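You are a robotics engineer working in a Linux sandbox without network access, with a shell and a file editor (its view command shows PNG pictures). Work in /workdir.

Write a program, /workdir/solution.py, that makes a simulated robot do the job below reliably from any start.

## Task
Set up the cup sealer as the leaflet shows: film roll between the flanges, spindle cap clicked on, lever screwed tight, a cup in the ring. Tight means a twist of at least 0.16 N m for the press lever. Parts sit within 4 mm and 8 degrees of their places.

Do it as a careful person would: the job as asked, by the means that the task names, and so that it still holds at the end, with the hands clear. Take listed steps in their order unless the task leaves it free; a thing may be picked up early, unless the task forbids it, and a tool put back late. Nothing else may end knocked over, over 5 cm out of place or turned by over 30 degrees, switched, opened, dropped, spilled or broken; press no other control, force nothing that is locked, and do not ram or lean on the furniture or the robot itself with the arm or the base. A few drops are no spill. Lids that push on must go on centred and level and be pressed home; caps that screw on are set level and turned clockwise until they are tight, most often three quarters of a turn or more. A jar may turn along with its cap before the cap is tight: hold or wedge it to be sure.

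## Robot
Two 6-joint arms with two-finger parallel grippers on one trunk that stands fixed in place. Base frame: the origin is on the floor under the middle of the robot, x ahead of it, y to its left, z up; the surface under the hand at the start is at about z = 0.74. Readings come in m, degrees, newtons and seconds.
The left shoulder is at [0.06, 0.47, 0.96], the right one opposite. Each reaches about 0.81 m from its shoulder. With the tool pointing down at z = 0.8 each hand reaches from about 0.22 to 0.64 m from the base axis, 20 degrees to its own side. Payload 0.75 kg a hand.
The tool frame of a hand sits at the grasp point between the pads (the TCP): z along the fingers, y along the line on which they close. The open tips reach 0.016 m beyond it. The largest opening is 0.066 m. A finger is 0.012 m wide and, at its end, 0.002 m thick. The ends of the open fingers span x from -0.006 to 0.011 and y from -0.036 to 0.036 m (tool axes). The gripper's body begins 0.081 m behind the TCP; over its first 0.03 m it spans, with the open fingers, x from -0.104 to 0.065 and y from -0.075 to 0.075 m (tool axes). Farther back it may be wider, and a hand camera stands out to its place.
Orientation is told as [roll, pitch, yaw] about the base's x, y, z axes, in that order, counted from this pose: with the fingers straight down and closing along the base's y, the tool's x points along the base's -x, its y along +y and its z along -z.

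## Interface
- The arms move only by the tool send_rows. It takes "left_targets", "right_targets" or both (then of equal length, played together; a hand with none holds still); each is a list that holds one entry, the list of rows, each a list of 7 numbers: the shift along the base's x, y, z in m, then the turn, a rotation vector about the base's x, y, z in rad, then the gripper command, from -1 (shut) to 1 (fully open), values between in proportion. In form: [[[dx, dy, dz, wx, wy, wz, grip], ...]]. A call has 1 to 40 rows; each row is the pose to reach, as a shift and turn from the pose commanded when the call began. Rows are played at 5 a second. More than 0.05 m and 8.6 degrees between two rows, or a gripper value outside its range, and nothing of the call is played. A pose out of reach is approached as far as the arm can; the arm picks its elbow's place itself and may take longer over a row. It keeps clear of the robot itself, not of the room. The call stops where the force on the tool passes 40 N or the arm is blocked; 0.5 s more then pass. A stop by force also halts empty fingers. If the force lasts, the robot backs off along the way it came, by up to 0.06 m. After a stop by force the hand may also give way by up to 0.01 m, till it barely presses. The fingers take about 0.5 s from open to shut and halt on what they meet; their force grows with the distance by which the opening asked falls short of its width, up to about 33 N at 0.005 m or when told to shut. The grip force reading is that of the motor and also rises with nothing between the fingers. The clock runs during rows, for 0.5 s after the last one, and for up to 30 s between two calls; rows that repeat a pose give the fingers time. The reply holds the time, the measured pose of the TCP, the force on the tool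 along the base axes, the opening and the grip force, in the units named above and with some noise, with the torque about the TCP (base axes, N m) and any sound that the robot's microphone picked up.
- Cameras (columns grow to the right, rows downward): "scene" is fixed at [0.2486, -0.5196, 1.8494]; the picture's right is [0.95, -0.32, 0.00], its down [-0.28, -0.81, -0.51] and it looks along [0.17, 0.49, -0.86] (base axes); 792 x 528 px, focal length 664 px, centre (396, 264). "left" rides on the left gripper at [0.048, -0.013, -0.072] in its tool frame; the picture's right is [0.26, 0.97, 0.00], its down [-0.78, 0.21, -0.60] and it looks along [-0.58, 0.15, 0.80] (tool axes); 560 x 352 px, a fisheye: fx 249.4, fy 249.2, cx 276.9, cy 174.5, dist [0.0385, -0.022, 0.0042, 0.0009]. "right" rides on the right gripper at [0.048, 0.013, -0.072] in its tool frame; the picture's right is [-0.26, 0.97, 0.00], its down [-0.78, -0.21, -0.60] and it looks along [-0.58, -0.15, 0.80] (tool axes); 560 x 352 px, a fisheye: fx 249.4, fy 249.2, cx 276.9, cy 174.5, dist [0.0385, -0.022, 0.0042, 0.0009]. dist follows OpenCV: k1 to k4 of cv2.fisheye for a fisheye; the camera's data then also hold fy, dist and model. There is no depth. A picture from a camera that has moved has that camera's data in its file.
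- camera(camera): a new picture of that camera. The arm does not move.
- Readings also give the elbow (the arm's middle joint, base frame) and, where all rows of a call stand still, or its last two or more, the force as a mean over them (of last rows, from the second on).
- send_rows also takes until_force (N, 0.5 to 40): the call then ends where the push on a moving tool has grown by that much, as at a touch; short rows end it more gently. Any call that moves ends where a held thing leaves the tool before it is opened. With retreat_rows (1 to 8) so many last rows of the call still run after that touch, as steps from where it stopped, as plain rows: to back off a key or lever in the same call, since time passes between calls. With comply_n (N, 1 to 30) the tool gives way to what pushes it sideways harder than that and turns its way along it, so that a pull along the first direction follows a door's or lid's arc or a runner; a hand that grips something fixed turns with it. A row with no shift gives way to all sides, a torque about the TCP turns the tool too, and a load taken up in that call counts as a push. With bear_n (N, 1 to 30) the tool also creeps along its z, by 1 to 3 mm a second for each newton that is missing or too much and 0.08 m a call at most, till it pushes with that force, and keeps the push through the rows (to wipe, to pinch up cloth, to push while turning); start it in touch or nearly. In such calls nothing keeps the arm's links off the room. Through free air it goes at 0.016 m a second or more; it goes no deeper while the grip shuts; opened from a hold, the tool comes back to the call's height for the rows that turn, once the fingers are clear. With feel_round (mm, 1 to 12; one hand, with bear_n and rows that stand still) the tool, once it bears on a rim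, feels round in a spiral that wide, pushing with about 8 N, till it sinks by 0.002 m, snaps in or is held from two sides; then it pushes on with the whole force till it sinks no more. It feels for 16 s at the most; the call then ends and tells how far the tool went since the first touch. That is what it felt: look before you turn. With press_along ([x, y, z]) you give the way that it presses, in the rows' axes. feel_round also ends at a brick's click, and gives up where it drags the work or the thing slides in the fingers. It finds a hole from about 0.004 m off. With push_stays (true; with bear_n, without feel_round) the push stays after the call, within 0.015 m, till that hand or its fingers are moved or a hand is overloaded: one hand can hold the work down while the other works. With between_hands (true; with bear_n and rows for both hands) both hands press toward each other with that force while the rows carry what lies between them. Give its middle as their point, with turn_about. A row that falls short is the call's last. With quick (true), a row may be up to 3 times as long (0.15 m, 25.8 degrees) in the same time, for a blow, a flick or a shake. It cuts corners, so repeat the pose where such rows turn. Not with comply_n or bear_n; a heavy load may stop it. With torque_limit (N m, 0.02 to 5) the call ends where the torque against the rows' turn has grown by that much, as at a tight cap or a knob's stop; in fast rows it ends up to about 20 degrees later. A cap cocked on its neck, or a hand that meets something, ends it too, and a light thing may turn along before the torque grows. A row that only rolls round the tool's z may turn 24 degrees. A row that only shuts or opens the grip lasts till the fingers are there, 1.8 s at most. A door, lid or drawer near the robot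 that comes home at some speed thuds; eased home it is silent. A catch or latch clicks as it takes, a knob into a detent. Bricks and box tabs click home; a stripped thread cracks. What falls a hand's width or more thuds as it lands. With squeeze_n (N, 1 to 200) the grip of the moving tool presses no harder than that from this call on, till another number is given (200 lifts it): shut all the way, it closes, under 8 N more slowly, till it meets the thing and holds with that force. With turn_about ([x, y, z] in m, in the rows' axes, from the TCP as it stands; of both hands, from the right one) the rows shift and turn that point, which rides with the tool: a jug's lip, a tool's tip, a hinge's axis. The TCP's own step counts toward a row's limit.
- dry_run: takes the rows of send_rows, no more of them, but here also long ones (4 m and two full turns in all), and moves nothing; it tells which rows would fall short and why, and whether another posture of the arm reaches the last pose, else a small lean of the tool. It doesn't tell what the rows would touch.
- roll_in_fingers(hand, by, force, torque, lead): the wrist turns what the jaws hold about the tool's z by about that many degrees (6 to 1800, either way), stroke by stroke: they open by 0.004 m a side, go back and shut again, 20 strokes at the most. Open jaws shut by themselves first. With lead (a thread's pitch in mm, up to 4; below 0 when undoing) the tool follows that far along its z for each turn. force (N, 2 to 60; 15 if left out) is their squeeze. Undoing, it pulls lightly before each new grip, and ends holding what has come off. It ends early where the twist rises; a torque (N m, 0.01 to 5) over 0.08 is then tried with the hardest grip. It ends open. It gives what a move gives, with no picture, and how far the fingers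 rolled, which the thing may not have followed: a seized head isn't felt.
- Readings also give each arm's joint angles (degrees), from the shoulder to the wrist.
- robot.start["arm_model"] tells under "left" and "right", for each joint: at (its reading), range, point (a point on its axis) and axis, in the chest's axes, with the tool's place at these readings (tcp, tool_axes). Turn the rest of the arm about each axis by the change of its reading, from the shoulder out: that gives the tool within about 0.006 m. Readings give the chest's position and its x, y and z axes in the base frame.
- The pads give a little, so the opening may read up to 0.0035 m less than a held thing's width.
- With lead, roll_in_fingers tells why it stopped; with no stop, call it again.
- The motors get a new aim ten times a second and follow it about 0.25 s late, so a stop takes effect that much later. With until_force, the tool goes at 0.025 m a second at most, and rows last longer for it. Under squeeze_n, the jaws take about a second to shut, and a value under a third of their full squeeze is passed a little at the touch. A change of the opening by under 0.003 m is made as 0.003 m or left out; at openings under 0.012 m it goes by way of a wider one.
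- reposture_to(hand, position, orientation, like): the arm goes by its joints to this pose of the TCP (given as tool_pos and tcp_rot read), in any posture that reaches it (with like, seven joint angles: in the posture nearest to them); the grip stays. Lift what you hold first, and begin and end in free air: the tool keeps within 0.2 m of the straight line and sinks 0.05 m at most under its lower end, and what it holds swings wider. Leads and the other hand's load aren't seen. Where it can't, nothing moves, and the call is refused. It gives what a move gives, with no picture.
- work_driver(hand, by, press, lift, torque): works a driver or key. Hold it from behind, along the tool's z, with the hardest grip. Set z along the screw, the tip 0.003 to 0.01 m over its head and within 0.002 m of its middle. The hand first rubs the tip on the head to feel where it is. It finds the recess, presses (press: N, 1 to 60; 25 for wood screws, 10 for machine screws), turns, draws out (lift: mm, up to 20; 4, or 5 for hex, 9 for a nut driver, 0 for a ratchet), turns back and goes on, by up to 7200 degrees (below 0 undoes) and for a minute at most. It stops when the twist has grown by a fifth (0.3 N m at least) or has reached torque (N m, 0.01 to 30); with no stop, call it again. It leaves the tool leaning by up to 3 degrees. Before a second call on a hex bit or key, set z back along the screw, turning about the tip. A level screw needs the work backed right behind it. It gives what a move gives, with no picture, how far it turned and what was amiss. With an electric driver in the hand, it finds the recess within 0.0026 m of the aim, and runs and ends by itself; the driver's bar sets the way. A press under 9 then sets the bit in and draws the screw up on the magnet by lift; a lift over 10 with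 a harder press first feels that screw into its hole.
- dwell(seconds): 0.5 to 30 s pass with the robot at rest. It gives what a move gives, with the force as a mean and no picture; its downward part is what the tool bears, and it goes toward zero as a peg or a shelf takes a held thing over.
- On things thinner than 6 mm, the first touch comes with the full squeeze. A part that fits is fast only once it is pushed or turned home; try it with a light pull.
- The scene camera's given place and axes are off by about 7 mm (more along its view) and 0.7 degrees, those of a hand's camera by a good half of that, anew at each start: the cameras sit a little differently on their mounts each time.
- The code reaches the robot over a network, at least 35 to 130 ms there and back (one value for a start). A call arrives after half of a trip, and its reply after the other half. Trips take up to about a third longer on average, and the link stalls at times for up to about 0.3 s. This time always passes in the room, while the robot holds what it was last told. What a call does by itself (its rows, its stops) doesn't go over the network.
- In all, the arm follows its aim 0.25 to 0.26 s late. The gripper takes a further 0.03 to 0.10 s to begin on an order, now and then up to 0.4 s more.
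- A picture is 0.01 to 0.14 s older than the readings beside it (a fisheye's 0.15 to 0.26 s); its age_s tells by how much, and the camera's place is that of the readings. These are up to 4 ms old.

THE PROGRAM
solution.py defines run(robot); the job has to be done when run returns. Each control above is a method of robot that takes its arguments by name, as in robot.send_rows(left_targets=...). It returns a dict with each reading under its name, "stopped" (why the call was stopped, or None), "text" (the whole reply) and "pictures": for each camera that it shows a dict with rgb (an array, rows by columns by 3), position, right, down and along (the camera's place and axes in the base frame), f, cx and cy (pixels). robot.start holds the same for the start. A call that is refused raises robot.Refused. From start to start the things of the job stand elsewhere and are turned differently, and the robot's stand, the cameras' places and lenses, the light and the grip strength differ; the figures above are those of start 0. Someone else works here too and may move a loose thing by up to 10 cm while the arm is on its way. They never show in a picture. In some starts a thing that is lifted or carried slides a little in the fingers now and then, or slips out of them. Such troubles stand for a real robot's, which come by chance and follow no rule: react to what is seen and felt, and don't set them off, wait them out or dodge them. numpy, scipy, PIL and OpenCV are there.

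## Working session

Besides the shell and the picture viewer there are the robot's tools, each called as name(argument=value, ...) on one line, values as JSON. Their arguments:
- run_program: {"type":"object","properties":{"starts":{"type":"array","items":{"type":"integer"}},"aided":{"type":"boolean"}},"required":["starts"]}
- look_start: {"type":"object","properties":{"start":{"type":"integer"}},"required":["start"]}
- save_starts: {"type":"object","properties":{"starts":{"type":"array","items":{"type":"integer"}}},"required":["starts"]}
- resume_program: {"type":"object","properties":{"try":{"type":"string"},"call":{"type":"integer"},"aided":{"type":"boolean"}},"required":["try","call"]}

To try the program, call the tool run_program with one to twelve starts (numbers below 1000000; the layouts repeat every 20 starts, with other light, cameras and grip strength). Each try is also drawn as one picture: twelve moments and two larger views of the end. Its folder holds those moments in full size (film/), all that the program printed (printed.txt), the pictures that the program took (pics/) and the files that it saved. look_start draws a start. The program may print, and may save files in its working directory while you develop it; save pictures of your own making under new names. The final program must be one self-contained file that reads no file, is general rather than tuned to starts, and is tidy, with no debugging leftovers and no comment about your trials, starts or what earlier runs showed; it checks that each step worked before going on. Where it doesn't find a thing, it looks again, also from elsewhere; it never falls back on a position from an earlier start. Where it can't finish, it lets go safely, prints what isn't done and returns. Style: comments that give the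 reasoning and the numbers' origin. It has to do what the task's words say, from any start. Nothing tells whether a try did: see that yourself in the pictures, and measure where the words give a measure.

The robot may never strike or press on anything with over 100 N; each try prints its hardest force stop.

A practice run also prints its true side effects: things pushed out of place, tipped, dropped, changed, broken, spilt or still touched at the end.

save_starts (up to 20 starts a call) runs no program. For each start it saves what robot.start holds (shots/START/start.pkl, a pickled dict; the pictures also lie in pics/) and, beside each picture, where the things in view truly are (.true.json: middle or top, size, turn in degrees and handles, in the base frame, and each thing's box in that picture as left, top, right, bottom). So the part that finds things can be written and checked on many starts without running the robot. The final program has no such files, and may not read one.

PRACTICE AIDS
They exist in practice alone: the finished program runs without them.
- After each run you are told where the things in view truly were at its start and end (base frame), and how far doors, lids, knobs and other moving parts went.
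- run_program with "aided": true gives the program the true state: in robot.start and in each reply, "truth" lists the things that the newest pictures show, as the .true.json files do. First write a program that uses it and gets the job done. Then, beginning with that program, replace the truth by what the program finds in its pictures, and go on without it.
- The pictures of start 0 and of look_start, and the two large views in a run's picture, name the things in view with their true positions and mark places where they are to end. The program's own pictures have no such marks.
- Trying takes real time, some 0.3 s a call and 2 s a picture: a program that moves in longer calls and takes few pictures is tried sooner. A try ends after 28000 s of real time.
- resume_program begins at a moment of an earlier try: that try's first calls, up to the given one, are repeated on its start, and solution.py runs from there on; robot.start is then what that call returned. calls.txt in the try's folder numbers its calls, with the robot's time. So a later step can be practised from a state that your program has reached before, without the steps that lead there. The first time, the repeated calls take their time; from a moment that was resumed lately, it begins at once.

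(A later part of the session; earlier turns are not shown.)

```bash
cd /workdir && cat src/d_arm.py src/e_models.py src/f_room.py src/g_calibration.py
```

```text
# ---------------------------------------------------------------- arm kinematics

# Link lengths and joint ranges as robot.start["arm_model"] gives them.
SHOULDER = {"left": np.array([0.06, 0.47, 0.96]), "right": np.array([0.06, -0.47, 0.96])}
SENSE = {"left": -1.0, "right": 1.0}  # the left arm's three rolling joints count the other way
UPPER_ARM, FOREARM, HAND = np.array([0.0595, 0.0, 0.3]), 0.3, 0.1998
RANGES = np.array([[-175, 175], [-104, 70], [2, 178], [-175, 175], [-105, 126], [-175, 175]]) * DEG
# The hand cameras on their nominal mounts, in the tool frame.
MOUNT = {side: frame((-0.577, -0.152 * s, 0.8024), np.array([-0.7756, -0.2052 * s, -0.597]),
                     (0.0483, 0.0127 * s, -0.0724)) for side, s in SENSE.items()}


def chain(side, q):
    """The tool pose, and a point on and the direction of each joint's axis."""
    s = SENSE[side]
    R1 = rot_z(s * q[0])
    elbow = SHOULDER[side] + R1 @ rot_y(q[1]) @ UPPER_ARM
    R3 = R1 @ rot_y(q[1] + q[2])
    wrist = elbow + FOREARM * R3[:, 2]
    R4 = R3 @ rot_z(s * q[3])
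    R6 = R4 @ rot_y(q[4]) @ rot_z(s * q[5])
    return (pose(R6, wrist + HAND * R6[:, 2]),
            np.array([SHOULDER[side], SHOULDER[side], elbow, wrist, wrist, wrist]),
            np.array([s * EZ, R1[:, 1], R1[:, 1], s * R3[:, 2], R4[:, 1], s * R6[:, 2]]))


def forward(side, q):
    return chain(side, q)[0]


def inverse(side, T):
    """The joint angles for tool poses, elbow up and wrist bent forward. Out of reach, the elbow comes out straight."""
    s = SENSE[side]
    x, y, z = np.moveaxis(T[..., :3, 3] - HAND * T[..., :3, 2] - SHOULDER[side], -1, 0)
    upper, lean = norm(UPPER_ARM), math.atan2(UPPER_ARM[0], UPPER_ARM[2])
    cos = np.clip((x * x + y * y + z * z - upper ** 2 - FOREARM ** 2) / (2 * upper * FOREARM), -1, 1)
    bend, waist = np.arccos(cos), np.arctan2(y, x)
    shoulder = np.arctan2(np.hypot(x, y), z) - lean - np.arctan2(FOREARM * np.sin(bend), upper + FOREARM * cos)
    forearm = Rotation.from_euler("ZY", np.c_[np.ravel(waist), np.ravel(shoulder + bend + lean)])
    M = forearm.inv().as_matrix().reshape(T[..., :3, :3].shape) @ T[..., :3, :3]
    return np.stack([s * waist, shoulder, bend + lean, s * np.arctan2(M[..., 1, 2], M[..., 0, 2]),
                     np.arccos(np.clip(M[..., 2, 2], -1, 1)), s * np.arctan2(M[..., 2, 1], -M[..., 2, 0])], axis=-1)


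def forward_many(side, Q):
    """Tool poses and elbows for many postures."""
    s = SENSE[side]
    upper = Rotation.from_euler("ZY", np.c_[s * Q[:, 0], Q[:, 1]])
    fore = upper * Rotation.from_euler("Y", Q[:, 2:3])
    T = np.tile(np.eye(4), (len(Q), 1, 1))
    T[:, :3, :3] = (fore * Rotation.from_euler("ZYZ", Q[:, 3:] * (s, 1, s))).as_matrix()
    elbows = SHOULDER[side] + upper.apply(UPPER_ARM)
    T[:, :3, 3] = elbows + fore.apply((0, 0, FOREARM)) + HAND * T[:, :3, 2]
    return T, elbows


def jacobian(side, q, point):
    """The tool's turn and the shift of a point that rides on it, for each joint's turn."""
    _, points, axes = chain(side, q)
    return np.c_[axes, np.cross(axes, point - points)].T


def moments(side, q):
    """Gravity's moment about each joint in N m. Upper arm, forearm and hand of such an arm weigh about 0.8 kg each."""
    T, points, axes = chain(side, q)
    centres = np.array([0.3 * points[1] + 0.7 * points[2], 0.4 * points[2] + 0.6 * points[3], apply(T, (-0.02, 0, -0.1))])
    borne = np.array([centres[k:].sum(0) - len(centres[k:]) * p for k, p in zip((0, 0, 1, 2, 2, 2), points)])
    return (np.cross(borne, (0, 0, -0.8 * 9.81)) * axes).sum(1)


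# The postures in use: inside the ranges by more than the readings err, the elbow never quite straight and
# the wrist never straight, as there the robot's choice of joints for a pose can't be foreseen.
LOWEST = np.array([-100, -95, 24, -165, 16, -168]) * DEG
HIGHEST = np.array([100, 66, 168, 165, 120, 168]) * DEG
WELL_BENT = 48 * DEG  # with a straighter elbow, the joints' friction alone reads as 25 N and more, near the stop at 40 N


def slack(Q):
    """How far postures are inside those bounds."""
    return np.minimum(Q - LOWEST, HIGHEST - Q).min(-1)


# ---------------------------------------------------------------- the things, measured in pictures (mm)

TABLE = 0.74

# The sealer's frame: origin under the middle of its base, x to its back, y to its left.
SEALER_RISE = 1.7  # of that origin over the table
SPINDLE_X, SPINDLE_Z, SPINDLE_TIP, SPINDLE_ROOT, SPINDLE_R = 129.8, 312.6, -107.4, 79.2, 11.7
HOLE_X, TRAY_TOP = -112.9, 135.0
BOSS_X, BOSS_TOP = 43.5, 265.1
LOW_FORK, TOP_FORK = (-40.0, 157.4), (-4.4, 265.0)  # x and z of the floor of the slot
RAIL_FRONT, RAIL_BACK = -159.6, -62.4


def sealer_shape():
    s = Shape(4.0).box((-174, 174), (-109.5, 109.5), (0, 12.5), "base")
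    front, back, inner, outer, top, face, brow = -29.6, 162.8, 79.2, 84.3, 241.7, -14.3, 189.0
    s.box((face, back), (-outer, outer), (brow, top), edges=False)
    s.box((66, back), (-outer, outer), (12.5, top), edges=False)
    s.line((face, -inner, brow), (face, inner, brow), (face, inner, top), (face, -inner, top), (face, -inner, brow),
           tag="body").line((back, -outer, top), (back, outer, top), tag="body")
    for side in (-1, 1):
        ys = (side * inner, side * outer)
        s.circle((-160, side * 97.4, 13.5), 3.8, tag="base").circle((160, side * 97.4, 13.5), 3.8, tag="base")
        s.box((front, back), ys, (12.5, top), edges=False)
        s.line(*[(x, ys[1], z) for x, z in ((front, 12.5), (back, 12.5), (back, top), (front, top), (front, 12.5))],
               tag="body")
        s.line(*[(x, ys[0], z) for x, z in ((66, 12.5), (front, 12.5), (front, top), (face, top))], tag="body")
        s.box((-104.2, front), ys, (119.9, TRAY_TOP), "guide")
        for (x, floor), foot in ((LOW_FORK, TRAY_TOP), (TOP_FORK, top)):
            s.box((x - 10.2, x + 10.2), ys, (foot, floor), "fork")
            for prong in (-1, 1):
                s.box((x + prong * 4.8, x + prong * 10.2), ys, (floor, floor + 15.2), "fork")
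        s.box((RAIL_FRONT, RAIL_BACK), (side * 52.2, side * 55.2), (12.5, 17.8), "rail")
    s.box((RAIL_BACK, RAIL_BACK + 3), (-55.2, 55.2), (12.5, 17.8), "rail")
    s.box((101.2, 159.1), (inner, outer), (top, 341.3), "plate")
    s.tube((SPINDLE_TIP, SPINDLE_ROOT), SPINDLE_R, at=(SPINDLE_X, SPINDLE_Z), axis=1, tag="spindle")
    s.tube((top, BOSS_TOP), 13.5, at=(BOSS_X, 0), tag="boss").circle((BOSS_X, 0, BOSS_TOP), 5.3, tag="socket")
    s.box((-178.4, -24.6), (-78.8, 78.8), (128, TRAY_TOP), "tray", bore=(HOLE_X, 0, 51))
    return s.circle((HOLE_X, 0, TRAY_TOP), 51, tag="hole").circle((HOLE_X, 0, 128), 51, tag="hole")


SEALER = sealer_shape()

# The parts. Round ones have their axis along z; upright ones have their origin in the middle of their foot.
FLANGE = Shape(2.0).tube((0, 4), 44.2, 13.2).tube((4, 20), 18.5, 13.2, rims=(1,)).circle((0, 0, 4), 18.5)
ROLL = Shape(2.5).tube((-65, 65), 28.8, 13)
CAP = Shape(1.5).tube((0, 26.4), 18.4).circle((0, 0, 26.4), 12.2, tag="mouth")
ROLLER = Shape(2.0).tube((-77, 77), 7.6).tube((-91, 91), 3.4)
WINDER = Shape(2.0).tube((-77, 77), 7.9).tube((-91, 91), 3.7).tube((-108.5, -90.5), 14.6)
RING = Shape(2.5).tube((8, 20), 56, 45, rims=(1,)).circle((0, 0, 8), 56).tube((0, 8), 49.5, 45, rims=(0,))
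LEVER = (Shape(2.0).tube((0, 15), 4.6, rims=(0,)).tube((15, 126), 7.7, rims=(0,))
         .tube((126, 132), (10, 14.7), rims=(0,)).tube((132, 194), 14.7, rims=()).tube((194, 200), (14.7, 10), rims=(1,)))
BLOCK = Shape(2.5).box((-35, 35), (-35, 35), (0, 50), bore=(0, 0, 8)).circle((0, 0, 50), 8)


def cup_shape():
    s = Shape(2.5, clear=True).tube((0, 102), (28.3, 45), rims=(0,), solid=False).ring((0, 2), 28.3)
    for low in range(0, 102, 17):
        outer = 28.3 + (45 - 28.3) * (low + 17) / 102
        s.ring((low, low + 17), outer, outer - 3.5)
    return s.ring((102, 104.5), 48, 44).circle((0, 0, 104), 48).circle((0, 0, 104.5), 44)


def pan_shape():
    s = Shape(2.5).box((-46, 46), (-49.5, 49.5), (0, 1.5), edges=False).box((-52.5, -50), (-24.5, 24.5), (0.5, 31.7), "tab")
    for side in (-1, 1):
        s.box((side * 46, side * 44), (-49.5, 49.5), (0, 15), edges=False)
        s.box((-46, 46), (side * 49.5, side * 47.5), (0, 15), edges=False)
        for x, y, z in ((46, 49.2, 15), (43.4, 46.5, 1.8), (46, 49.2, 0)):  # rim, floor and foot, short of the round corners
            s.line((side * x, 4 - y, z), (side * x, y - 4, z)).line((4 - x, side * y, z), (x - 4, side * y, z))
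    return s


CUP, PAN = cup_shape(), pan_shape()


# The leaflet is an A3 sheet that leans back by 30 degrees; its frame's z runs up the sheet from the middle of its foot.
LEAFLET = Shape(8.0).box((0, 0.5), (-211, 211), (0, 298))
LEAFLET_LEAN = pose(rot_y(30 * DEG))

# The table and the robot's platform with the two arms' feet, in the base frame.
FURNITURE = (Shape().box((190, 1500), (-1500, 1500), (600, TABLE / MM), edges=False)
             .box((-250, 180), (-595, 595), (790, 838), edges=False))
for _y in (-470, 470):
    FURNITURE.tube((838, 865), 105, at=(60, _y), rims=()).tube((865, 1010), 65, at=(60, _y), rims=())


TIP = 0.016  # the fingertips reach this far beyond the TCP
FINGER_BALLS = 28  # so many of the hand's balls, the first ones, are those of the fingers


def hand_balls(side, opening):
    """Balls (x, y, z, radius) that enclose the hand. All but those of the fingers include 4 mm to spare."""
    finger = np.array([(1, 1, 13, 2.5), (6, 1, 13, 2.5), (-2, 3.5, 5, 3.5), (8, 3.5, 5, 3.5), (-5, 6, -5, 4.7),
                       (9.5, 6, -5, 4.7), (-7.5, 9.5, -17, 7), (10.5, 9.5, -17, 7), (-10, 13.5, -33, 11),
                       (12, 13.5, -33, 11), (-12, 14.5, -50, 13), (18, 14.5, -50, 13), (-12, 14.5, -68, 13),
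                       (14, 14.5, -68, 13)]) + (0, opening * 500, 0, 0)
    rail = [(x, y, -90, 18) for x in (-10, 6) for y in range(-63, 64, 21)]
    motor = [(0, -12, -117, 30), (0, 12, -117, 30), (0, 0, -150, 36), (0, 0, -200, 46)]
    cameras = [(-82, -6, -112, 29), (-82, 6, -112, 29), (-48, 0, -120, 29),
               (52, 13 * SENSE[side], -80, 18), (40, 13 * SENSE[side], -97, 18)]
    return np.r_[finger, finger * (1, -1, 1, 1), rail, motor, cameras] * MM


def hand_shape(opening):
    """The hand as boxes: what it hides from the other hand's camera, and what the other arm has to keep clear of."""
    s, pad = Shape(), opening * 500
    for xs, ys, zs in (((-7, 12), (0, 6), (0, 16)), ((-14, 16), (0, 15), (-20, 0)), ((-25, 30), (2, 25), (-81, -20))):
        for side in (-1, 1):
            s.box(xs, side * (pad + np.array(ys)), zs, edges=False)
    return (s.box((-24, 20), (-77, 77), (-104, -76), edges=False).box((-107, 0), (-31, 31), (-140, -85), edges=False)
            .box((0, 66), (-28, 28), (-112, -66), edges=False).ring((-245, -100), 42))


LIMB = Shape().ring((-30, 300), 40)  # a forearm or an upper arm


def finger_shape(opening):
    """The three straight edges by which each open finger stands out in its own hand's picture."""
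    s = Shape(2.0)
    for side in (-1, 1):
        s.line(*[(x, side * (y + opening * 500), z) for x, y, z in
                 ((16.9, 20.0, -27.1), (8.5, 0.3, 16.0), (-1.3, -0.2, 14.7), (-22.5, 5.6, -45.1))])
    return s


# Two convex bodies that enclose a finger (x, distance from the pad, z): its point and its root.
FINGER_BODIES = (
    ((8.5, 0, 16), (-1.5, -0.3, 15), (8.5, 1.5, 16), (-1.5, 1.5, 15), (22, 3, -36), (19, 24, -35), (-25, 6, -52),
     (-25, 24, -52)),
    tuple((x, y, z) for x, z in ((19, -33), (28, -38), (30.5, -45), (28, -52), (25, -80), (-25, -80), (-25, -52))
          for y in (4.5, 24.5)))


def finger_mask(view, mount, opening):
    mask = np.zeros(view.usable.shape, np.uint8)
    share = np.linspace(0, 1, 7)[:, None, None, None]
    for side in (-1, 1):
        for body in FINGER_BODIES:
            corners = (np.array(body) + (0, opening * 500, 0)) * (1, side, 1) * MM
            points = apply(inv(mount), (corners[:, None] * share + corners[None] * (1 - share)).reshape(-1, 3))
            pixels = view.project(points[points[:, 2] > 0])
            cv2.fillConvexPoly(mask, cv2.convexHull(np.rint(pixels).astype(np.int32)), 1)
    return cv2.dilate(mask, np.ones((7, 7), np.uint8)) > 0


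# ---------------------------------------------------------------- keeping clear

class Trouble(Exception):
    """A step that went wrong; the message says how."""


class NoPath(Trouble):
    """A posture that can't be reached without touching something."""


class Room:
    """What is known to stand where, and paths that keep clear of it."""

    def __init__(self):
        self.things = {"furniture": (FURNITURE, np.eye(4))}
        self.floor = TABLE  # nothing may go below this height
        self.own = {side: () for side in SENSE}  # the names of each arm's own links and load
        self.lots = np.random.default_rng(1)

    def gaps(self, side, Q, balls, ignore=()):
        return self.all_gaps(side, Q, balls, ignore).min(1)

    def all_gaps(self, side, Q, balls, ignore=()):
        """For each posture, how far the things are from each ball that rides on the tool and from five along the forearm."""
        T, elbows = forward_many(side, np.atleast_2d(Q))
        wrists = T[:, :3, 3] - HAND * T[:, :3, 2]
        forearm = elbows[:, None] + (wrists - elbows)[:, None] * np.linspace(0.25, 0.85, 5)[:, None]
        centres = np.concatenate([balls[:, :3] @ T[:, :3, :3].transpose(0, 2, 1) + T[:, None, :3, 3], forearm], axis=1)
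        radii = np.r_[balls[:, 3], [0.04] * 5]
        return self.distance(centres.reshape(-1, 3), (*ignore, *self.own[side])).reshape(len(T), -1) - radii

    def distance(self, points, ignore=(), floor=None):
        """The distance of points from the things and the floor, as far as it is under 0.08 m."""
        nearest = np.minimum(points[:, 2] - (self.floor if floor is None else floor), 0.08)
        for name, (shape, T) in self.things.items():
            if name not in ignore:
                local = apply(inv(T), points)
                k = np.flatnonzero(np.maximum(shape.bounds[0] - local, local - shape.bounds[1]).max(1) < nearest.clip(0))
                if len(k):
                    nearest[k] = np.minimum(nearest[k], shape.distance(local[k]))
        return nearest

    def hidden(self, eye, points, ignore=()):
        hidden = np.zeros(len(points), bool)
        for name, (shape, T) in self.things.items():
            if name not in ignore:
                hidden |= shape.hides(apply(inv(T), eye), apply(inv(T), points))
        return hidden

    def route(self, side, start, goal, balls, margin):
        """Postures from start to goal, joined by straight lines in joint space that keep the margin, or None.

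        What is closer to something at an end only has to draw away from it. Trees of free
        lines grow from both ends toward postures drawn by lot until they meet; corners are cut afterwards."""
        ends = np.array([start, goal])
        end_gaps, end_tools = self.all_gaps(side, ends, balls), forward_many(side, ends)[0]
        end_gaps = np.minimum(end_gaps - 0.002, 0.6 * end_gaps)

        def reach(a, b):
            """The last free posture on the line from a to b."""
            Q = np.linspace(a, b, int(effort(a - b) / (0.4 * margin + 0.005)) + 3)
            for first in range(0, len(Q), 12):
                part = Q[first:first + 12]
                away = np.linalg.norm(forward_many(side, part)[0][:, None, :3, 3] - end_tools[:, :3, 3], axis=2)
                free = (self.all_gaps(side, part, balls) > np.minimum(margin, (end_gaps + 4 * margin * away[..., None]).min(1))).all(1)
                if not free.all():
                    return Q[max(first + free.argmin() - 1, 0)]
            return b

        def grow(tree, target):
            branch = tree[effort(np.array([branch[-1] for branch in tree]) - target).argmin()]
            tree.append(branch + [reach(branch[-1], target)])
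            return tree[-1]

        if reach(start, goal) is goal:
            return [start, goal]
        # The gaps run along the table's edge and upward, so the trees begin with straight runs in these ways.
        trees, paths = ([[start]], [[goal]]), []
        for tree, tool in zip(trees, end_tools):
            for way in (EY, -EY, EZ, -tool[:3, 2]):
                branch = tree[0]
                for q in inverse(side, shifts(np.outer((0.05, 0.1, 0.17, 0.25), way)) @ tool):
                    if slack(q) < -3 * DEG or effort(q - branch[-1]) > 0.25 or reach(branch[-1], q) is not q:
                        break
                    branch = branch + [q]
                    tree.append(branch)
        # The lots lie about the straight way but higher, or a step from a branch. The elbow stays well bent.
        vias = (start + (goal - start) * self.lots.uniform(-0.2, 1.2, (160, 1)).clip(0, 1)
                + self.lots.normal((0, -0.7, 0, 0, 0, 0), 1, (160, 6)) * self.lots.uniform(0.05, 0.5, (160, 1)))
        tips = forward_many(side, self.lots.choice([branch[-1] for tree in trees for branch in tree], 160))[0]
        vias = self.lots.permutation(np.r_[vias, inverse(side, shifts(self.lots.normal((0, 0, 0.06), 0.06, (160, 3))) @ tips)])
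        vias = vias[(slack(vias) > -3 * DEG) & (vias[:, 2] > min(WELL_BENT, start[2], goal[2]))]
        for k, via in enumerate(vias[self.gaps(side, vias, balls) > margin] if len(vias) else []):
            one = grow(trees[k % 2], via)
            two = grow(trees[1 - k % 2], one[-1])
            if two[-1] is one[-1]:
                path, corners = (one + two[-2::-1])[::-1 if k % 2 else 1], [0]
                while corners[-1] < len(path) - 1:
                    i = corners[-1]
                    corners.append(next(j for j in range(len(path) - 1, i, -1) if j == i + 1 or reach(path[i], path[j]) is path[j]))
                paths.append([path[i] for i in corners])
                if len(paths) == 4:
                    break
        return min(paths, key=lambda path: (effort(np.diff(path, axis=0)) + 0.06).sum(), default=None)


def effort(change):
    """Roughly how far, in m, the hand travels for a change of posture."""
    return np.linalg.norm(change * (0.6, 0.6, 0.45, 0.2, 0.25, 0.15), axis=-1)


# ---------------------------------------------------------------- where the hands truly are

class Calibration:
    """A Kalman filter for the sealer's place and for each arm's errors, fed by every hand picture of the sealer.

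    The readings of an arm are off by a constant angle at each joint and by a bend that grows with gravity's
    moment. A small offset of the hand takes up what the fit of the camera to the fingers leaves over."""

    ARM_DOUBT = np.r_[np.array([0.6, 0.6, 0.6, 2.2, 2.2, 2.2]) * DEG,  # joint offsets
                      np.array([0.01, 0.06, 0.1, 0.4, 0.4, 0.4]) * DEG,  # bend per N m
                      [0.4 * DEG] * 3, [1 * MM] * 3]  # the hand's offset
    LEFT_OVER = np.array([0.15 * DEG] * 3 + [0.7 * MM] * 3)  # what this model misses in a single picture
    PLACE = {"left": slice(3, 21), "right": slice(21, 39)}

    def __init__(self, x, y, yaw):
        self.x = np.r_[x, y, yaw, np.zeros(36)]
        self.P = np.diag(np.r_[20 * MM, 20 * MM, 1.5 * DEG, self.ARM_DOUBT, self.ARM_DOUBT] ** 2)

    def sealer(self, x=None):
        x = self.x if x is None else x
        return pose(rot_z(x[2]), (x[0], x[1], TABLE + SEALER_RISE * MM))

    def errors(self, side, q, x=None):
        """True joint angles less read ones."""
        own = (self.x if x is None else x)[self.PLACE[side]]
        return own[:6] + own[6:12] * moments(side, q)

    def hand(self, side, x=None):
        return twist((self.x if x is None else x)[self.PLACE[side]][12:])

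    def tool(self, side, q, x=None):
        return forward(side, q + self.errors(side, q, x)) @ self.hand(side, x)

    def _expect(self, side, q, mount, x):
        """The sealer's pose in the camera's frame, and its derivatives by the state."""
        def seen(x):
            return inv(self.tool(side, q, x) @ mount) @ self.sealer(x)

        M = seen(x)
        J, back = np.zeros((6, len(x))), inv(M)
        for i in [0, 1, 2, *range(len(x))[self.PLACE[side]]]:
            J[:, i] = _small_twist(seen(x + 1e-6 * np.eye(len(x))[i]) @ back) / 1e-6
        return M, J

    def learn(self, side, q, mount, view):
        """Fit the sealer in a picture, learn from it, and set the view's pose and doubt as against the sealer."""
        M, J = self._expect(side, q, mount, self.x)
        spread = np.linalg.cholesky(J @ self.P @ J.T + np.diag(self.LEFT_OVER ** 2))
        view.pose, view.doubt = self.tool(side, q) @ mount, np.zeros((6, 6))
        fit = track([view], SEALER, view.pose, spread, M, ("sealer",))
        view.fit = fit if fit.support > 40 and fit.share > 0.5 and norm(fit.x) < 7 else None
        if view.fit is None:
            view.doubt = spread
            return
        seen = inv(view.pose) @ fit.pose
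        # The picture's own evidence, with the prior taken out again, as information about a twist of the fitted pose.
        whiten = np.linalg.inv(spread)
        information, pull = whiten.T @ (np.linalg.inv(fit.covariance) - np.eye(6)) @ whiten, whiten.T @ fit.x
        soften = np.linalg.inv(np.eye(6) + information * self.LEFT_OVER ** 2)
        information, pull = soften @ information, soften @ pull
        x, prior = self.x, np.linalg.inv(self.P)
        for _ in range(3):
            M, J = self._expect(side, q, mount, x)
            total = prior + J.T @ information @ J
            x = x + np.linalg.solve(total, J.T @ (information @ untwist(seen @ inv(M)) + pull) - prior @ (x - self.x))
        self.x, self.P = x, np.linalg.inv(total)
        view.pose, view.doubt = self.sealer() @ inv(seen), spread @ np.linalg.cholesky(fit.covariance)


def fit_mount(side, view, opening):
    """The camera's pose in the frame of the open fingers; the task gives its doubt as 4 mm and 0.4 degrees."""
    spread = np.diag([0.4 * DEG] * 3 + [3 * MM, 3 * MM, 4.5 * MM])
    fit = track([view], finger_shape(opening), view.pose, spread, inv(MOUNT[side]))
    return inv(fit.pose) @ view.pose, fit.share
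```

```bash
cd /workdir && cat src/h_hand.py src/i_scene.py
```

```text
# ---------------------------------------------------------------- moving a hand

OPEN = 0.066
STIFFNESS = np.array([135, 50, 230, 40, 60, 20])  # N m per rad: the motors' torque against how far they lag
PARK = {side: inverse(side, pose(DOWN, (0.28, SHOULDER[side][1], 1.15))) for side in SENSE}


class Stopped(Trouble):
    """The robot ended a move by itself."""


class Friction:
    """How far each joint's command must lead for the joint to move: a sag, plus a dead band in the way it goes.

    Per joint, a Kalman filter learns (sag, sag per N m of gravity, dead band) from where each move ends."""

    def __init__(self):
        self.x = np.array([[0, 0, 0, 0, 0, 0], [0, -0.13, -0.1, -0.25, -0.13, -0.04],
                           [0.16, 0.9, 0.42, 0.15, 0.28, 0.2]]).T * DEG
        doubt = np.array([[0.1, 0.3, 0.2, 0.15, 0.15, 0.15], [0.001, 0.04, 0.05, 0.2, 0.2, 0.2],
                          [0.05, 0.15, 0.1, 0.06, 0.08, 0.08]]).T * DEG
        self.P = doubt[:, :, None] ** 2 * np.eye(3)

    def lead(self, moment, way):
        return self.x[:, 0] + self.x[:, 1] * moment + self.x[:, 2] * way

    def doubt(self, angles):
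        self.P[:, 0, 0] += np.square(angles)

    def learn(self, moment, way, lead):
        miss = lead - self.lead(moment, way)
        for j in np.flatnonzero(np.abs(way) > 0.99):
            h = np.array([1, moment[j], way[j]])
            # Friction differs by about 0.1 degrees from move to move; a miss far beyond that is more likely a touch.
            total = h @ self.P[j] @ h + (0.1 * DEG) ** 2
            total *= max(1.0, abs(miss[j]) / (3 * math.sqrt(total)))
            gain = self.P[j] @ h / total
            self.x[j] += gain * miss[j]
            self.P[j] -= np.outer(gain, gain) * total


class Hand:
    """One arm. Poses are the true ones of the fingers; postures are true joint angles unless named as read."""

    def __init__(self, robot, side, room, calibration):
        self.robot, self.side, self.room, self.calibration = robot, side, room, calibration
        self.friction = Friction()
        self.mount, self.wood = MOUNT[side], None
        self.grip = OPEN  # the opening asked for
        self.held, self.width = None, 0.0  # the part in the fingers, and its width there
        self.command = None  # the pose last commanded, to which rows are relative
        self.adrift = False  # a stop leaves that pose known only roughly
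        self.other, self.clicked = None, False
        self.note(robot.start)

    # -- readings

    def call(self, control, **arguments):
        try:
            reply = getattr(self.robot, control)(**arguments)
        except self.robot.Refused as refusal:
            raise Trouble("the robot refused a move: %s" % refusal) from None
        self.other.note(reply)
        self.note(reply)
        self.clicked |= any(sound in str(reply.get("heard")) for sound in ("snap", "click"))

    def note(self, reply):
        side = self.side
        self.reply = reply
        self.opening = reply[side + "_opening"]
        self.force = np.array(reply[side + "_ft_force"], float)
        turn = Rotation.from_euler("xyz", reply[side + "_tcp_rot"], degrees=True).as_matrix() @ DOWN
        self.read = np.radians(reply[side + "_joint angles"])[[0, 1, 3, 4, 5, 6]]
        self._sharpen(pose(turn, reply[side + "_tool_pos"]), 0.05 * DEG, 0.035 * DEG)
        self.announce()

    def announce(self):
        """Tell the room where this arm and its load are."""
        tool, (shoulder, _, elbow, wrist, _, _), _ = chain(self.side, self.q)
        own = {self.side + " hand": (hand_shape(self.opening), tool),
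               self.side + " forearm": (LIMB, frame(wrist - elbow, EY, elbow)),
               self.side + " upper arm": (LIMB, frame(elbow - shoulder, EY, shoulder))}
        if self.held is not None:
            self.held.pose = self.tool @ self.held.in_hand
            own[self.held.name] = (self.held.shape, self.held.pose)
        self.room.things.update(own)
        self.room.own[self.side] = tuple(own)

    def _sharpen(self, T, turn_doubt, joint_doubt):
        """Joint angles come rounded to 0.1 degrees, or 1 mm at the hand; a read pose gives them more finely."""
        F = forward(self.side, self.read)
        weights = 1 / np.array([turn_doubt] * 3 + [0.1 * MM] * 3)
        J = jacobian(self.side, self.read, F[:3, 3]) * weights[:, None]
        miss = np.r_[rot_vector(T[:3, :3] @ F[:3, :3].T), T[:3, 3] - F[:3, 3]] * weights
        self.read = self.read + np.linalg.solve(J.T @ J + np.eye(6) / joint_doubt ** 2, J.T @ miss)

    @property
    def q(self):
        return self.read + self.calibration.errors(self.side, self.read)

    @property
    def tool(self):
        return self.calibration.tool(self.side, self.read)

    def parked(self):
        return effort(self.q - PARK[self.side]) < 0.08

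    def holds(self):
        """Whether the fingers stand at the held part's width; the pads give by up to 3.5 mm."""
        return self.held is not None and max(self.width - 0.0045, 0.2 * self.width) < self.opening < self.width + 0.004

    def posture(self, T):
        return inverse(self.side, T @ inv(self.calibration.hand(self.side)))

    def balls(self):
        if self.held is None:
            return hand_balls(self.side, max(self.opening, self.grip))
        own = self.held.shape.balls
        return np.r_[hand_balls(self.side, self.opening), np.c_[apply(self.held.in_hand, own[:, :3]), own[:, 3]]]

    def look(self):
        view = View(self.robot.camera(camera=self.side)["pictures"][self.side])
        self._sharpen(view.given @ inv(MOUNT[self.side]), 0.02 * DEG, 0.1 * DEG)
        return self.study(view)

    def study(self, view):
        """Tell a picture what is in its way, and find its true pose from the sealer in it."""
        view.usable &= ~finger_mask(view, self.mount, self.opening)
        view.blockers = {name: thing for name, thing in self.room.things.items() if not name.startswith(self.side)}
        view.wood, view.read = self.wood, {hand.side: hand.read for hand in (self, self.other)}
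        self.calibration.learn(self.side, self.read, self.mount, view)
        view.blockers["sealer"] = self.room.things["sealer"] = (SEALER, self.calibration.sealer())
        return view

    # -- motion

    def reposture(self, q):
        """Go by the robot's own joint move, which also makes the commanded pose known."""
        T = forward(self.side, q)
        angles = Rotation.from_matrix(T[:3, :3] @ DOWN).as_euler("xyz", degrees=True)
        self.call("reposture_to", hand=self.side, position=T[:3, 3].tolist(), orientation=angles.tolist(),
                  like=np.insert(np.degrees(q), 2, 0).tolist())
        self.command, self.adrift = T, False

    def send(self, commands):
        """Play commanded postures as rows, with more rows put in where a step is near the limit of 0.05 m or 8.6 degrees."""
        poses, last = [], self.command
        for T in forward_many(self.side, np.array(commands))[0]:
            distance, angle = apart(last, T)
            count = int(max(distance / 0.047, angle / (8 * DEG))) + 1
            poses += [between(last, T, (k + 1) / count) for k in range(count)]
            last = T
        for first in range(0, len(poses), 40):
            batch = poses[first:first + 40]
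            rows = [[*(T[:3, 3] - self.command[:3, 3]).tolist(), *rot_vector(T[:3, :3] @ self.command[:3, :3].T).tolist(),
                     min(1.0, self.grip / OPEN * 2 - 1)] for T in batch]
            self.call("send_rows", **{self.side + "_targets": [rows]})
            self.command = batch[-1]
            if self.reply["stopped"]:
                # The robot now holds the arm where it is, so its command lies above it by the sag.
                self.command, self.adrift = forward(self.side, self.aim(self.read)), True
                self.friction.doubt(0.3 * DEG)
                raise Stopped("the %s arm was stopped: %s" % (self.side, self.reply["stopped"]))

    def strain(self, q, push=(0, 0, 0)):
        """How far the joints give under the held part's weight and under a push with the tool."""
        tool = forward(self.side, q)
        torque = jacobian(self.side, q, tool[:3, 3])[3:].T @ push
        if self.held is not None:
            torque += jacobian(self.side, q, apply(tool @ self.held.in_hand, self.held.centre))[5] * self.held.weight
        return np.clip(torque / STIFFNESS, -0.1, 0.1)  # a longer lead gives no more torque, and reads as being blocked

    def aim(self, q, way=0.0, push=(0, 0, 0)):
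        """The command that takes the joints, going this way, to a read posture."""
        return q + self.friction.lead(moments(self.side, q), way) + self.strain(q, push)

    def follow(self, path, push=None, ease=True):
        """Follow postures, one a row, leading each joint by its friction; with ease the lead is then taken back.

        A push, even one of zero, says that the hand may touch something; it builds up over the first rows."""
        path = np.array(path) - [self.calibration.errors(self.side, q) for q in path]
        # Under 0.01 degrees a row, a joint's creep inside its dead band keeps up with less than the full lead.
        ways = np.clip(np.diff(np.r_[[self.read if push is None else path[0]], path], axis=0) / (0.01 * DEG), -1, 1)
        forces = np.zeros((len(path), 3)) + (0 if push is None else push)
        commands = [self.aim(path[k], ways[k], forces[k] * min(1.0, (k + 1) / 4)) for k in range(len(path))]
        self.friction.doubt(0.02 * DEG + 0.15 * DEG * min(1.0, effort(path[-1] - self.read) / 0.3))
        self.send(commands + [self.aim(path[-1], way, forces[-1]) for way in (ways[-1], ways[-1], 0)] * ease)
        if push is None:
            self.friction.learn(moments(self.side, path[-1]), ways[-1], commands[-1] - self.strain(path[-1]) - self.read)

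    def travel(self, goal, haste=1.0, narrow=True):
        """Go to a posture by a path that keeps clear of everything known; the narrower the path, the slower."""
        if self.adrift:
            self.reposture(self.aim(self.read))
            self.friction.doubt(0.3 * DEG)
        for margin, speed in ((0.025, 0.16), (0.02, 0.13), (0.014, 0.08), (0.008, 0.04))[:4 if narrow else 1]:
            corners = self.room.route(self.side, self.q, goal, self.balls(), margin)
            if corners is not None:
                break
        else:
            raise NoPath("no free path for the %s arm" % self.side)
        try:
            self.follow([a + (b - a) * share for a, b in zip(corners, corners[1:])
                         for share in eased(max(effort(b - a), 0.35 * np.abs(b - a).max()) / (speed * haste))])
        except Stopped:
            # Stretched out, the arm stops for its own friction; anywhere else it has met something or lost its load.
            if self.read[2] > WELL_BENT + 10 * DEG or haste < 0.3 or (self.held is not None and not self.holds()):
                raise
            self.travel(goal, haste / 2)

    def trace(self, poses, push=None, ease=True):
        path = self.posture(np.array(poses))
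        if slack(path).min() < -6 * DEG:
            raise Trouble("a straight move of the %s hand leaves its reach" % self.side)
        self.follow(path, push, ease)

    def line(self, T, speed=0.06, start=None, push=None):
        """Go to a pose in a straight line, from where the hand is or from start."""
        start = self.tool if start is None else start
        distance, angle = apart(start, T)
        shares = eased(max(distance, 0.15 * angle) / speed)
        self.trace([between(start, T, share) for share in (shares if push is None else np.r_[0, shares])], push)

    def wiggle(self, T, point, way, radius, force):
        """Press a point of the tool frame along a way while it circles about where pose T has it and rocks about the way."""
        side = frame(way, np.roll(way, 1))[:3, :3]
        angles = np.arange(33) * 2 * math.pi / 10
        sizes = radius * np.minimum(1, np.minimum(angles, angles[::-1]) / 3)
        self.trace([shift(size * side @ (math.cos(a), math.sin(a), 0)) @ turned(T, way * 4 * size * math.sin(0.62 * a), apply(T, point))
                    for a, size in zip(angles, sizes)], force * way)

    def press(self, T, way, force):
        """Press hard at a pose. The push circles a little about its way, as a steady one jams what it presses askew."""
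        angles, sizes = np.arange(15) * math.pi / 3, np.r_[np.full(13, 0.18), 0.09, 0]
        pushes = np.c_[sizes * np.cos(angles), sizes * np.sin(angles), np.ones(15)] @ frame(way, np.roll(way, 1))[:3, :3].T
        self.trace([T] * 15, force * pushes, ease=False)

    def settle(self, T, point=(0, 0, 0), tolerance=1.0 * MM, along=None, tries=6):
        """Bring a point of the tool frame to where pose T has it, by the readings; errors along a given axis count little.

        A joint lands about 0.1 degrees off its aim, so the last millimetre is left to as few joints as will do."""
        goal = apply(T, point)
        weights = np.eye(6) * ([0.03] * 3 + [1] * 3)  # a degree weighs like half a millimetre
        if along is not None:
            weights[3:, 3:] -= 0.8 * np.outer(along, along)
        for attempt in range(tries + 1):
            tool, q = self.tool, self.q
            miss = weights @ np.r_[rot_vector(T[:3, :3] @ tool[:3, :3].T), goal - apply(tool, point)]
            if norm(miss) < tolerance or attempt == tries:
                break
            J = weights @ jacobian(self.side, q, apply(tool, point))
            options = []
            for use in grid(*[(False, True)] * 6)[1:]:
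                step = np.zeros(6)
                step[use] = np.linalg.solve(J[:, use].T @ J[:, use] + 1e-5 * np.eye(use.sum()), J[:, use].T @ miss)
                options.append((norm(miss - J @ step) ** 2 + np.square(J[:, use] * 0.09 * DEG).sum(), step))
            step = min(options, key=lambda option: option[0])[1]
            self.follow([q + step * share for share in eased(effort(step) / 0.03)])
        return norm(miss)

    def set_grip(self, opening, rows=3):
        """Move the fingers only, with the arm's command in the middle of its dead bands, so that it pushes nowhere."""
        self.grip = opening
        self.send([self.aim(self.read)] * rows)

    def swing(self, T, centre, angles, push=None, ease=True):
        """Turn pose T about an upright line, clockwise from the first of two angles to the second."""
        first, last = angles
        shares = np.r_[0, eased(abs(last - first) / (40 * DEG))]
        self.trace([turned(T, -EZ * (first + (last - first) * share), centre) for share in shares], push, ease)

    def torque(self, centre):
        """What the motors give, joints' friction and all, to turn the hand clockwise about an upright line."""
        poses = np.array([turned(self.tool, -EZ * a, centre) for a in (-0.01, 0.01)])
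        rates = np.diff(self.posture(poses), axis=0)[0] / 0.02
        wrench = np.r_[self.reply[self.side + "_wrist_torque"], self.force]
        return -wrench @ jacobian(self.side, self.read, forward(self.side, self.read)[:3, 3]) @ rates


def eased(seconds):
    """The shares of a move, one for each row of 0.2 s, starting and ending gently."""
    count = max(1, math.ceil(seconds / 0.2))
    speeds = np.minimum(np.minimum(np.arange(count + min(count - 1, 2)), np.arange(count + min(count - 1, 2))[::-1]) + 1, 3)
    return np.cumsum(speeds) / speeds.sum()


def viewpoints(hand, target, ways, distances, costs=0.0):
    """Postures from which the hand's camera looks at a point, which then shows just beyond the open fingertips.

    The best come first: by the cost given for each way, by how near they look from and by how far the arm must go."""
    rolls = twists(np.outer(np.arange(0, 360, 15) * DEG, (0, 0, 1, 0, 0, 0)))
    centring = pose(rot(swing(unit((0, -0.15, 1)), EZ))) @ inv(hand.mount)
    eyes = np.array([[frame(way, np.array([0.3, 1, 0.1]), target - unit(way) * d) for d in distances] for way in ways])
    Q = hand.posture(eyes[:, :, None] @ rolls @ centring)
    costs = (np.reshape(costs, (-1, 1, 1)) + 2 * np.array(distances)[:, None] + 0.5 * effort(Q - hand.q) + 0.1 * np.abs(Q[..., 3])
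             + 3 * np.maximum(WELL_BENT - Q[..., 2], 0))
    reached = slack(Q) > 3 * DEG
    Q = Q[reached][np.argsort(costs[reached])[:600]]
    return Q[hand.room.gaps(hand.side, Q, hand_balls(hand.side, OPEN)) > 0.03] if len(Q) else Q


# ---------------------------------------------------------------- finding the sealer

def on_table(x, y, yaw):
    return pose(rot_z(yaw), (x, y, TABLE))


def scan_scene(view, shape, rest, middle, spans, step, blur):
    """The place on the table (x, y, yaw) within these spans at which the scene picture bears out a large shape best."""
    places = grid(np.arange(-spans[0], spans[0], step), np.arange(-spans[1], spans[1], step), [0])
    moves, found = shifts(places), []
    for yaw in np.arange(-spans[2], spans[2], 2.5 * DEG):
        scores = Outline(view, shape, on_table(*middle, yaw) @ rest).scores(moves, blur)
        found.append((scores.max(), *(places[scores.argmax(), :2] + middle), yaw))
    return np.array(max(found)[1:])


def find_sealer(view):
    """The sealer's place from the scene picture, and the share of its edges that was found. Corrects view.pose.

    It has to stand where both arms reach it, facing the robot."""
    place = scan_scene(view, SEALER, np.eye(4), (0.47, 0.05), (0.12, 0.18, 25 * DEG), 0.006, 2)
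    doubt = np.array([0.01, 0.01, 0.05] + [0.4 * DEG] * 3 + [0.005, 0.005, 0.01])
    fit = Fit([view], SEALER, lambda z: view.given @ inv(view.given @ twist((z * doubt)[3:]))
              @ on_table(*(place + (z * doubt)[:3])), np.zeros(9), (5, 3, 2, 2))
    view.pose = view.given @ twist((fit.x * doubt)[3:])
    return place + (fit.x * doubt)[:3], fit.share


def find_leaflet(view):
    return on_table(*scan_scene(view, LEAFLET, LEAFLET_LEAN, (0.7, -0.28), (0.15, 0.24, 30 * DEG), 0.008, 3)) @ LEAFLET_LEAN


def refit_leaflet(views, T):
    """The scene picture leaves the leaflet up to 2 cm off; the hands' pictures do better."""
    middle = shift(T[:3, 3])
    spread = np.diag([0.1 * DEG, 0.5 * DEG, 1.5 * DEG, 12 * MM, 12 * MM, 1.5 * MM])
    fit = track(views, LEAFLET, middle, spread, inv(middle) @ T, ("leaflet",))
    return fit.pose if fit.support > 60 and fit.share > 0.4 else T
```

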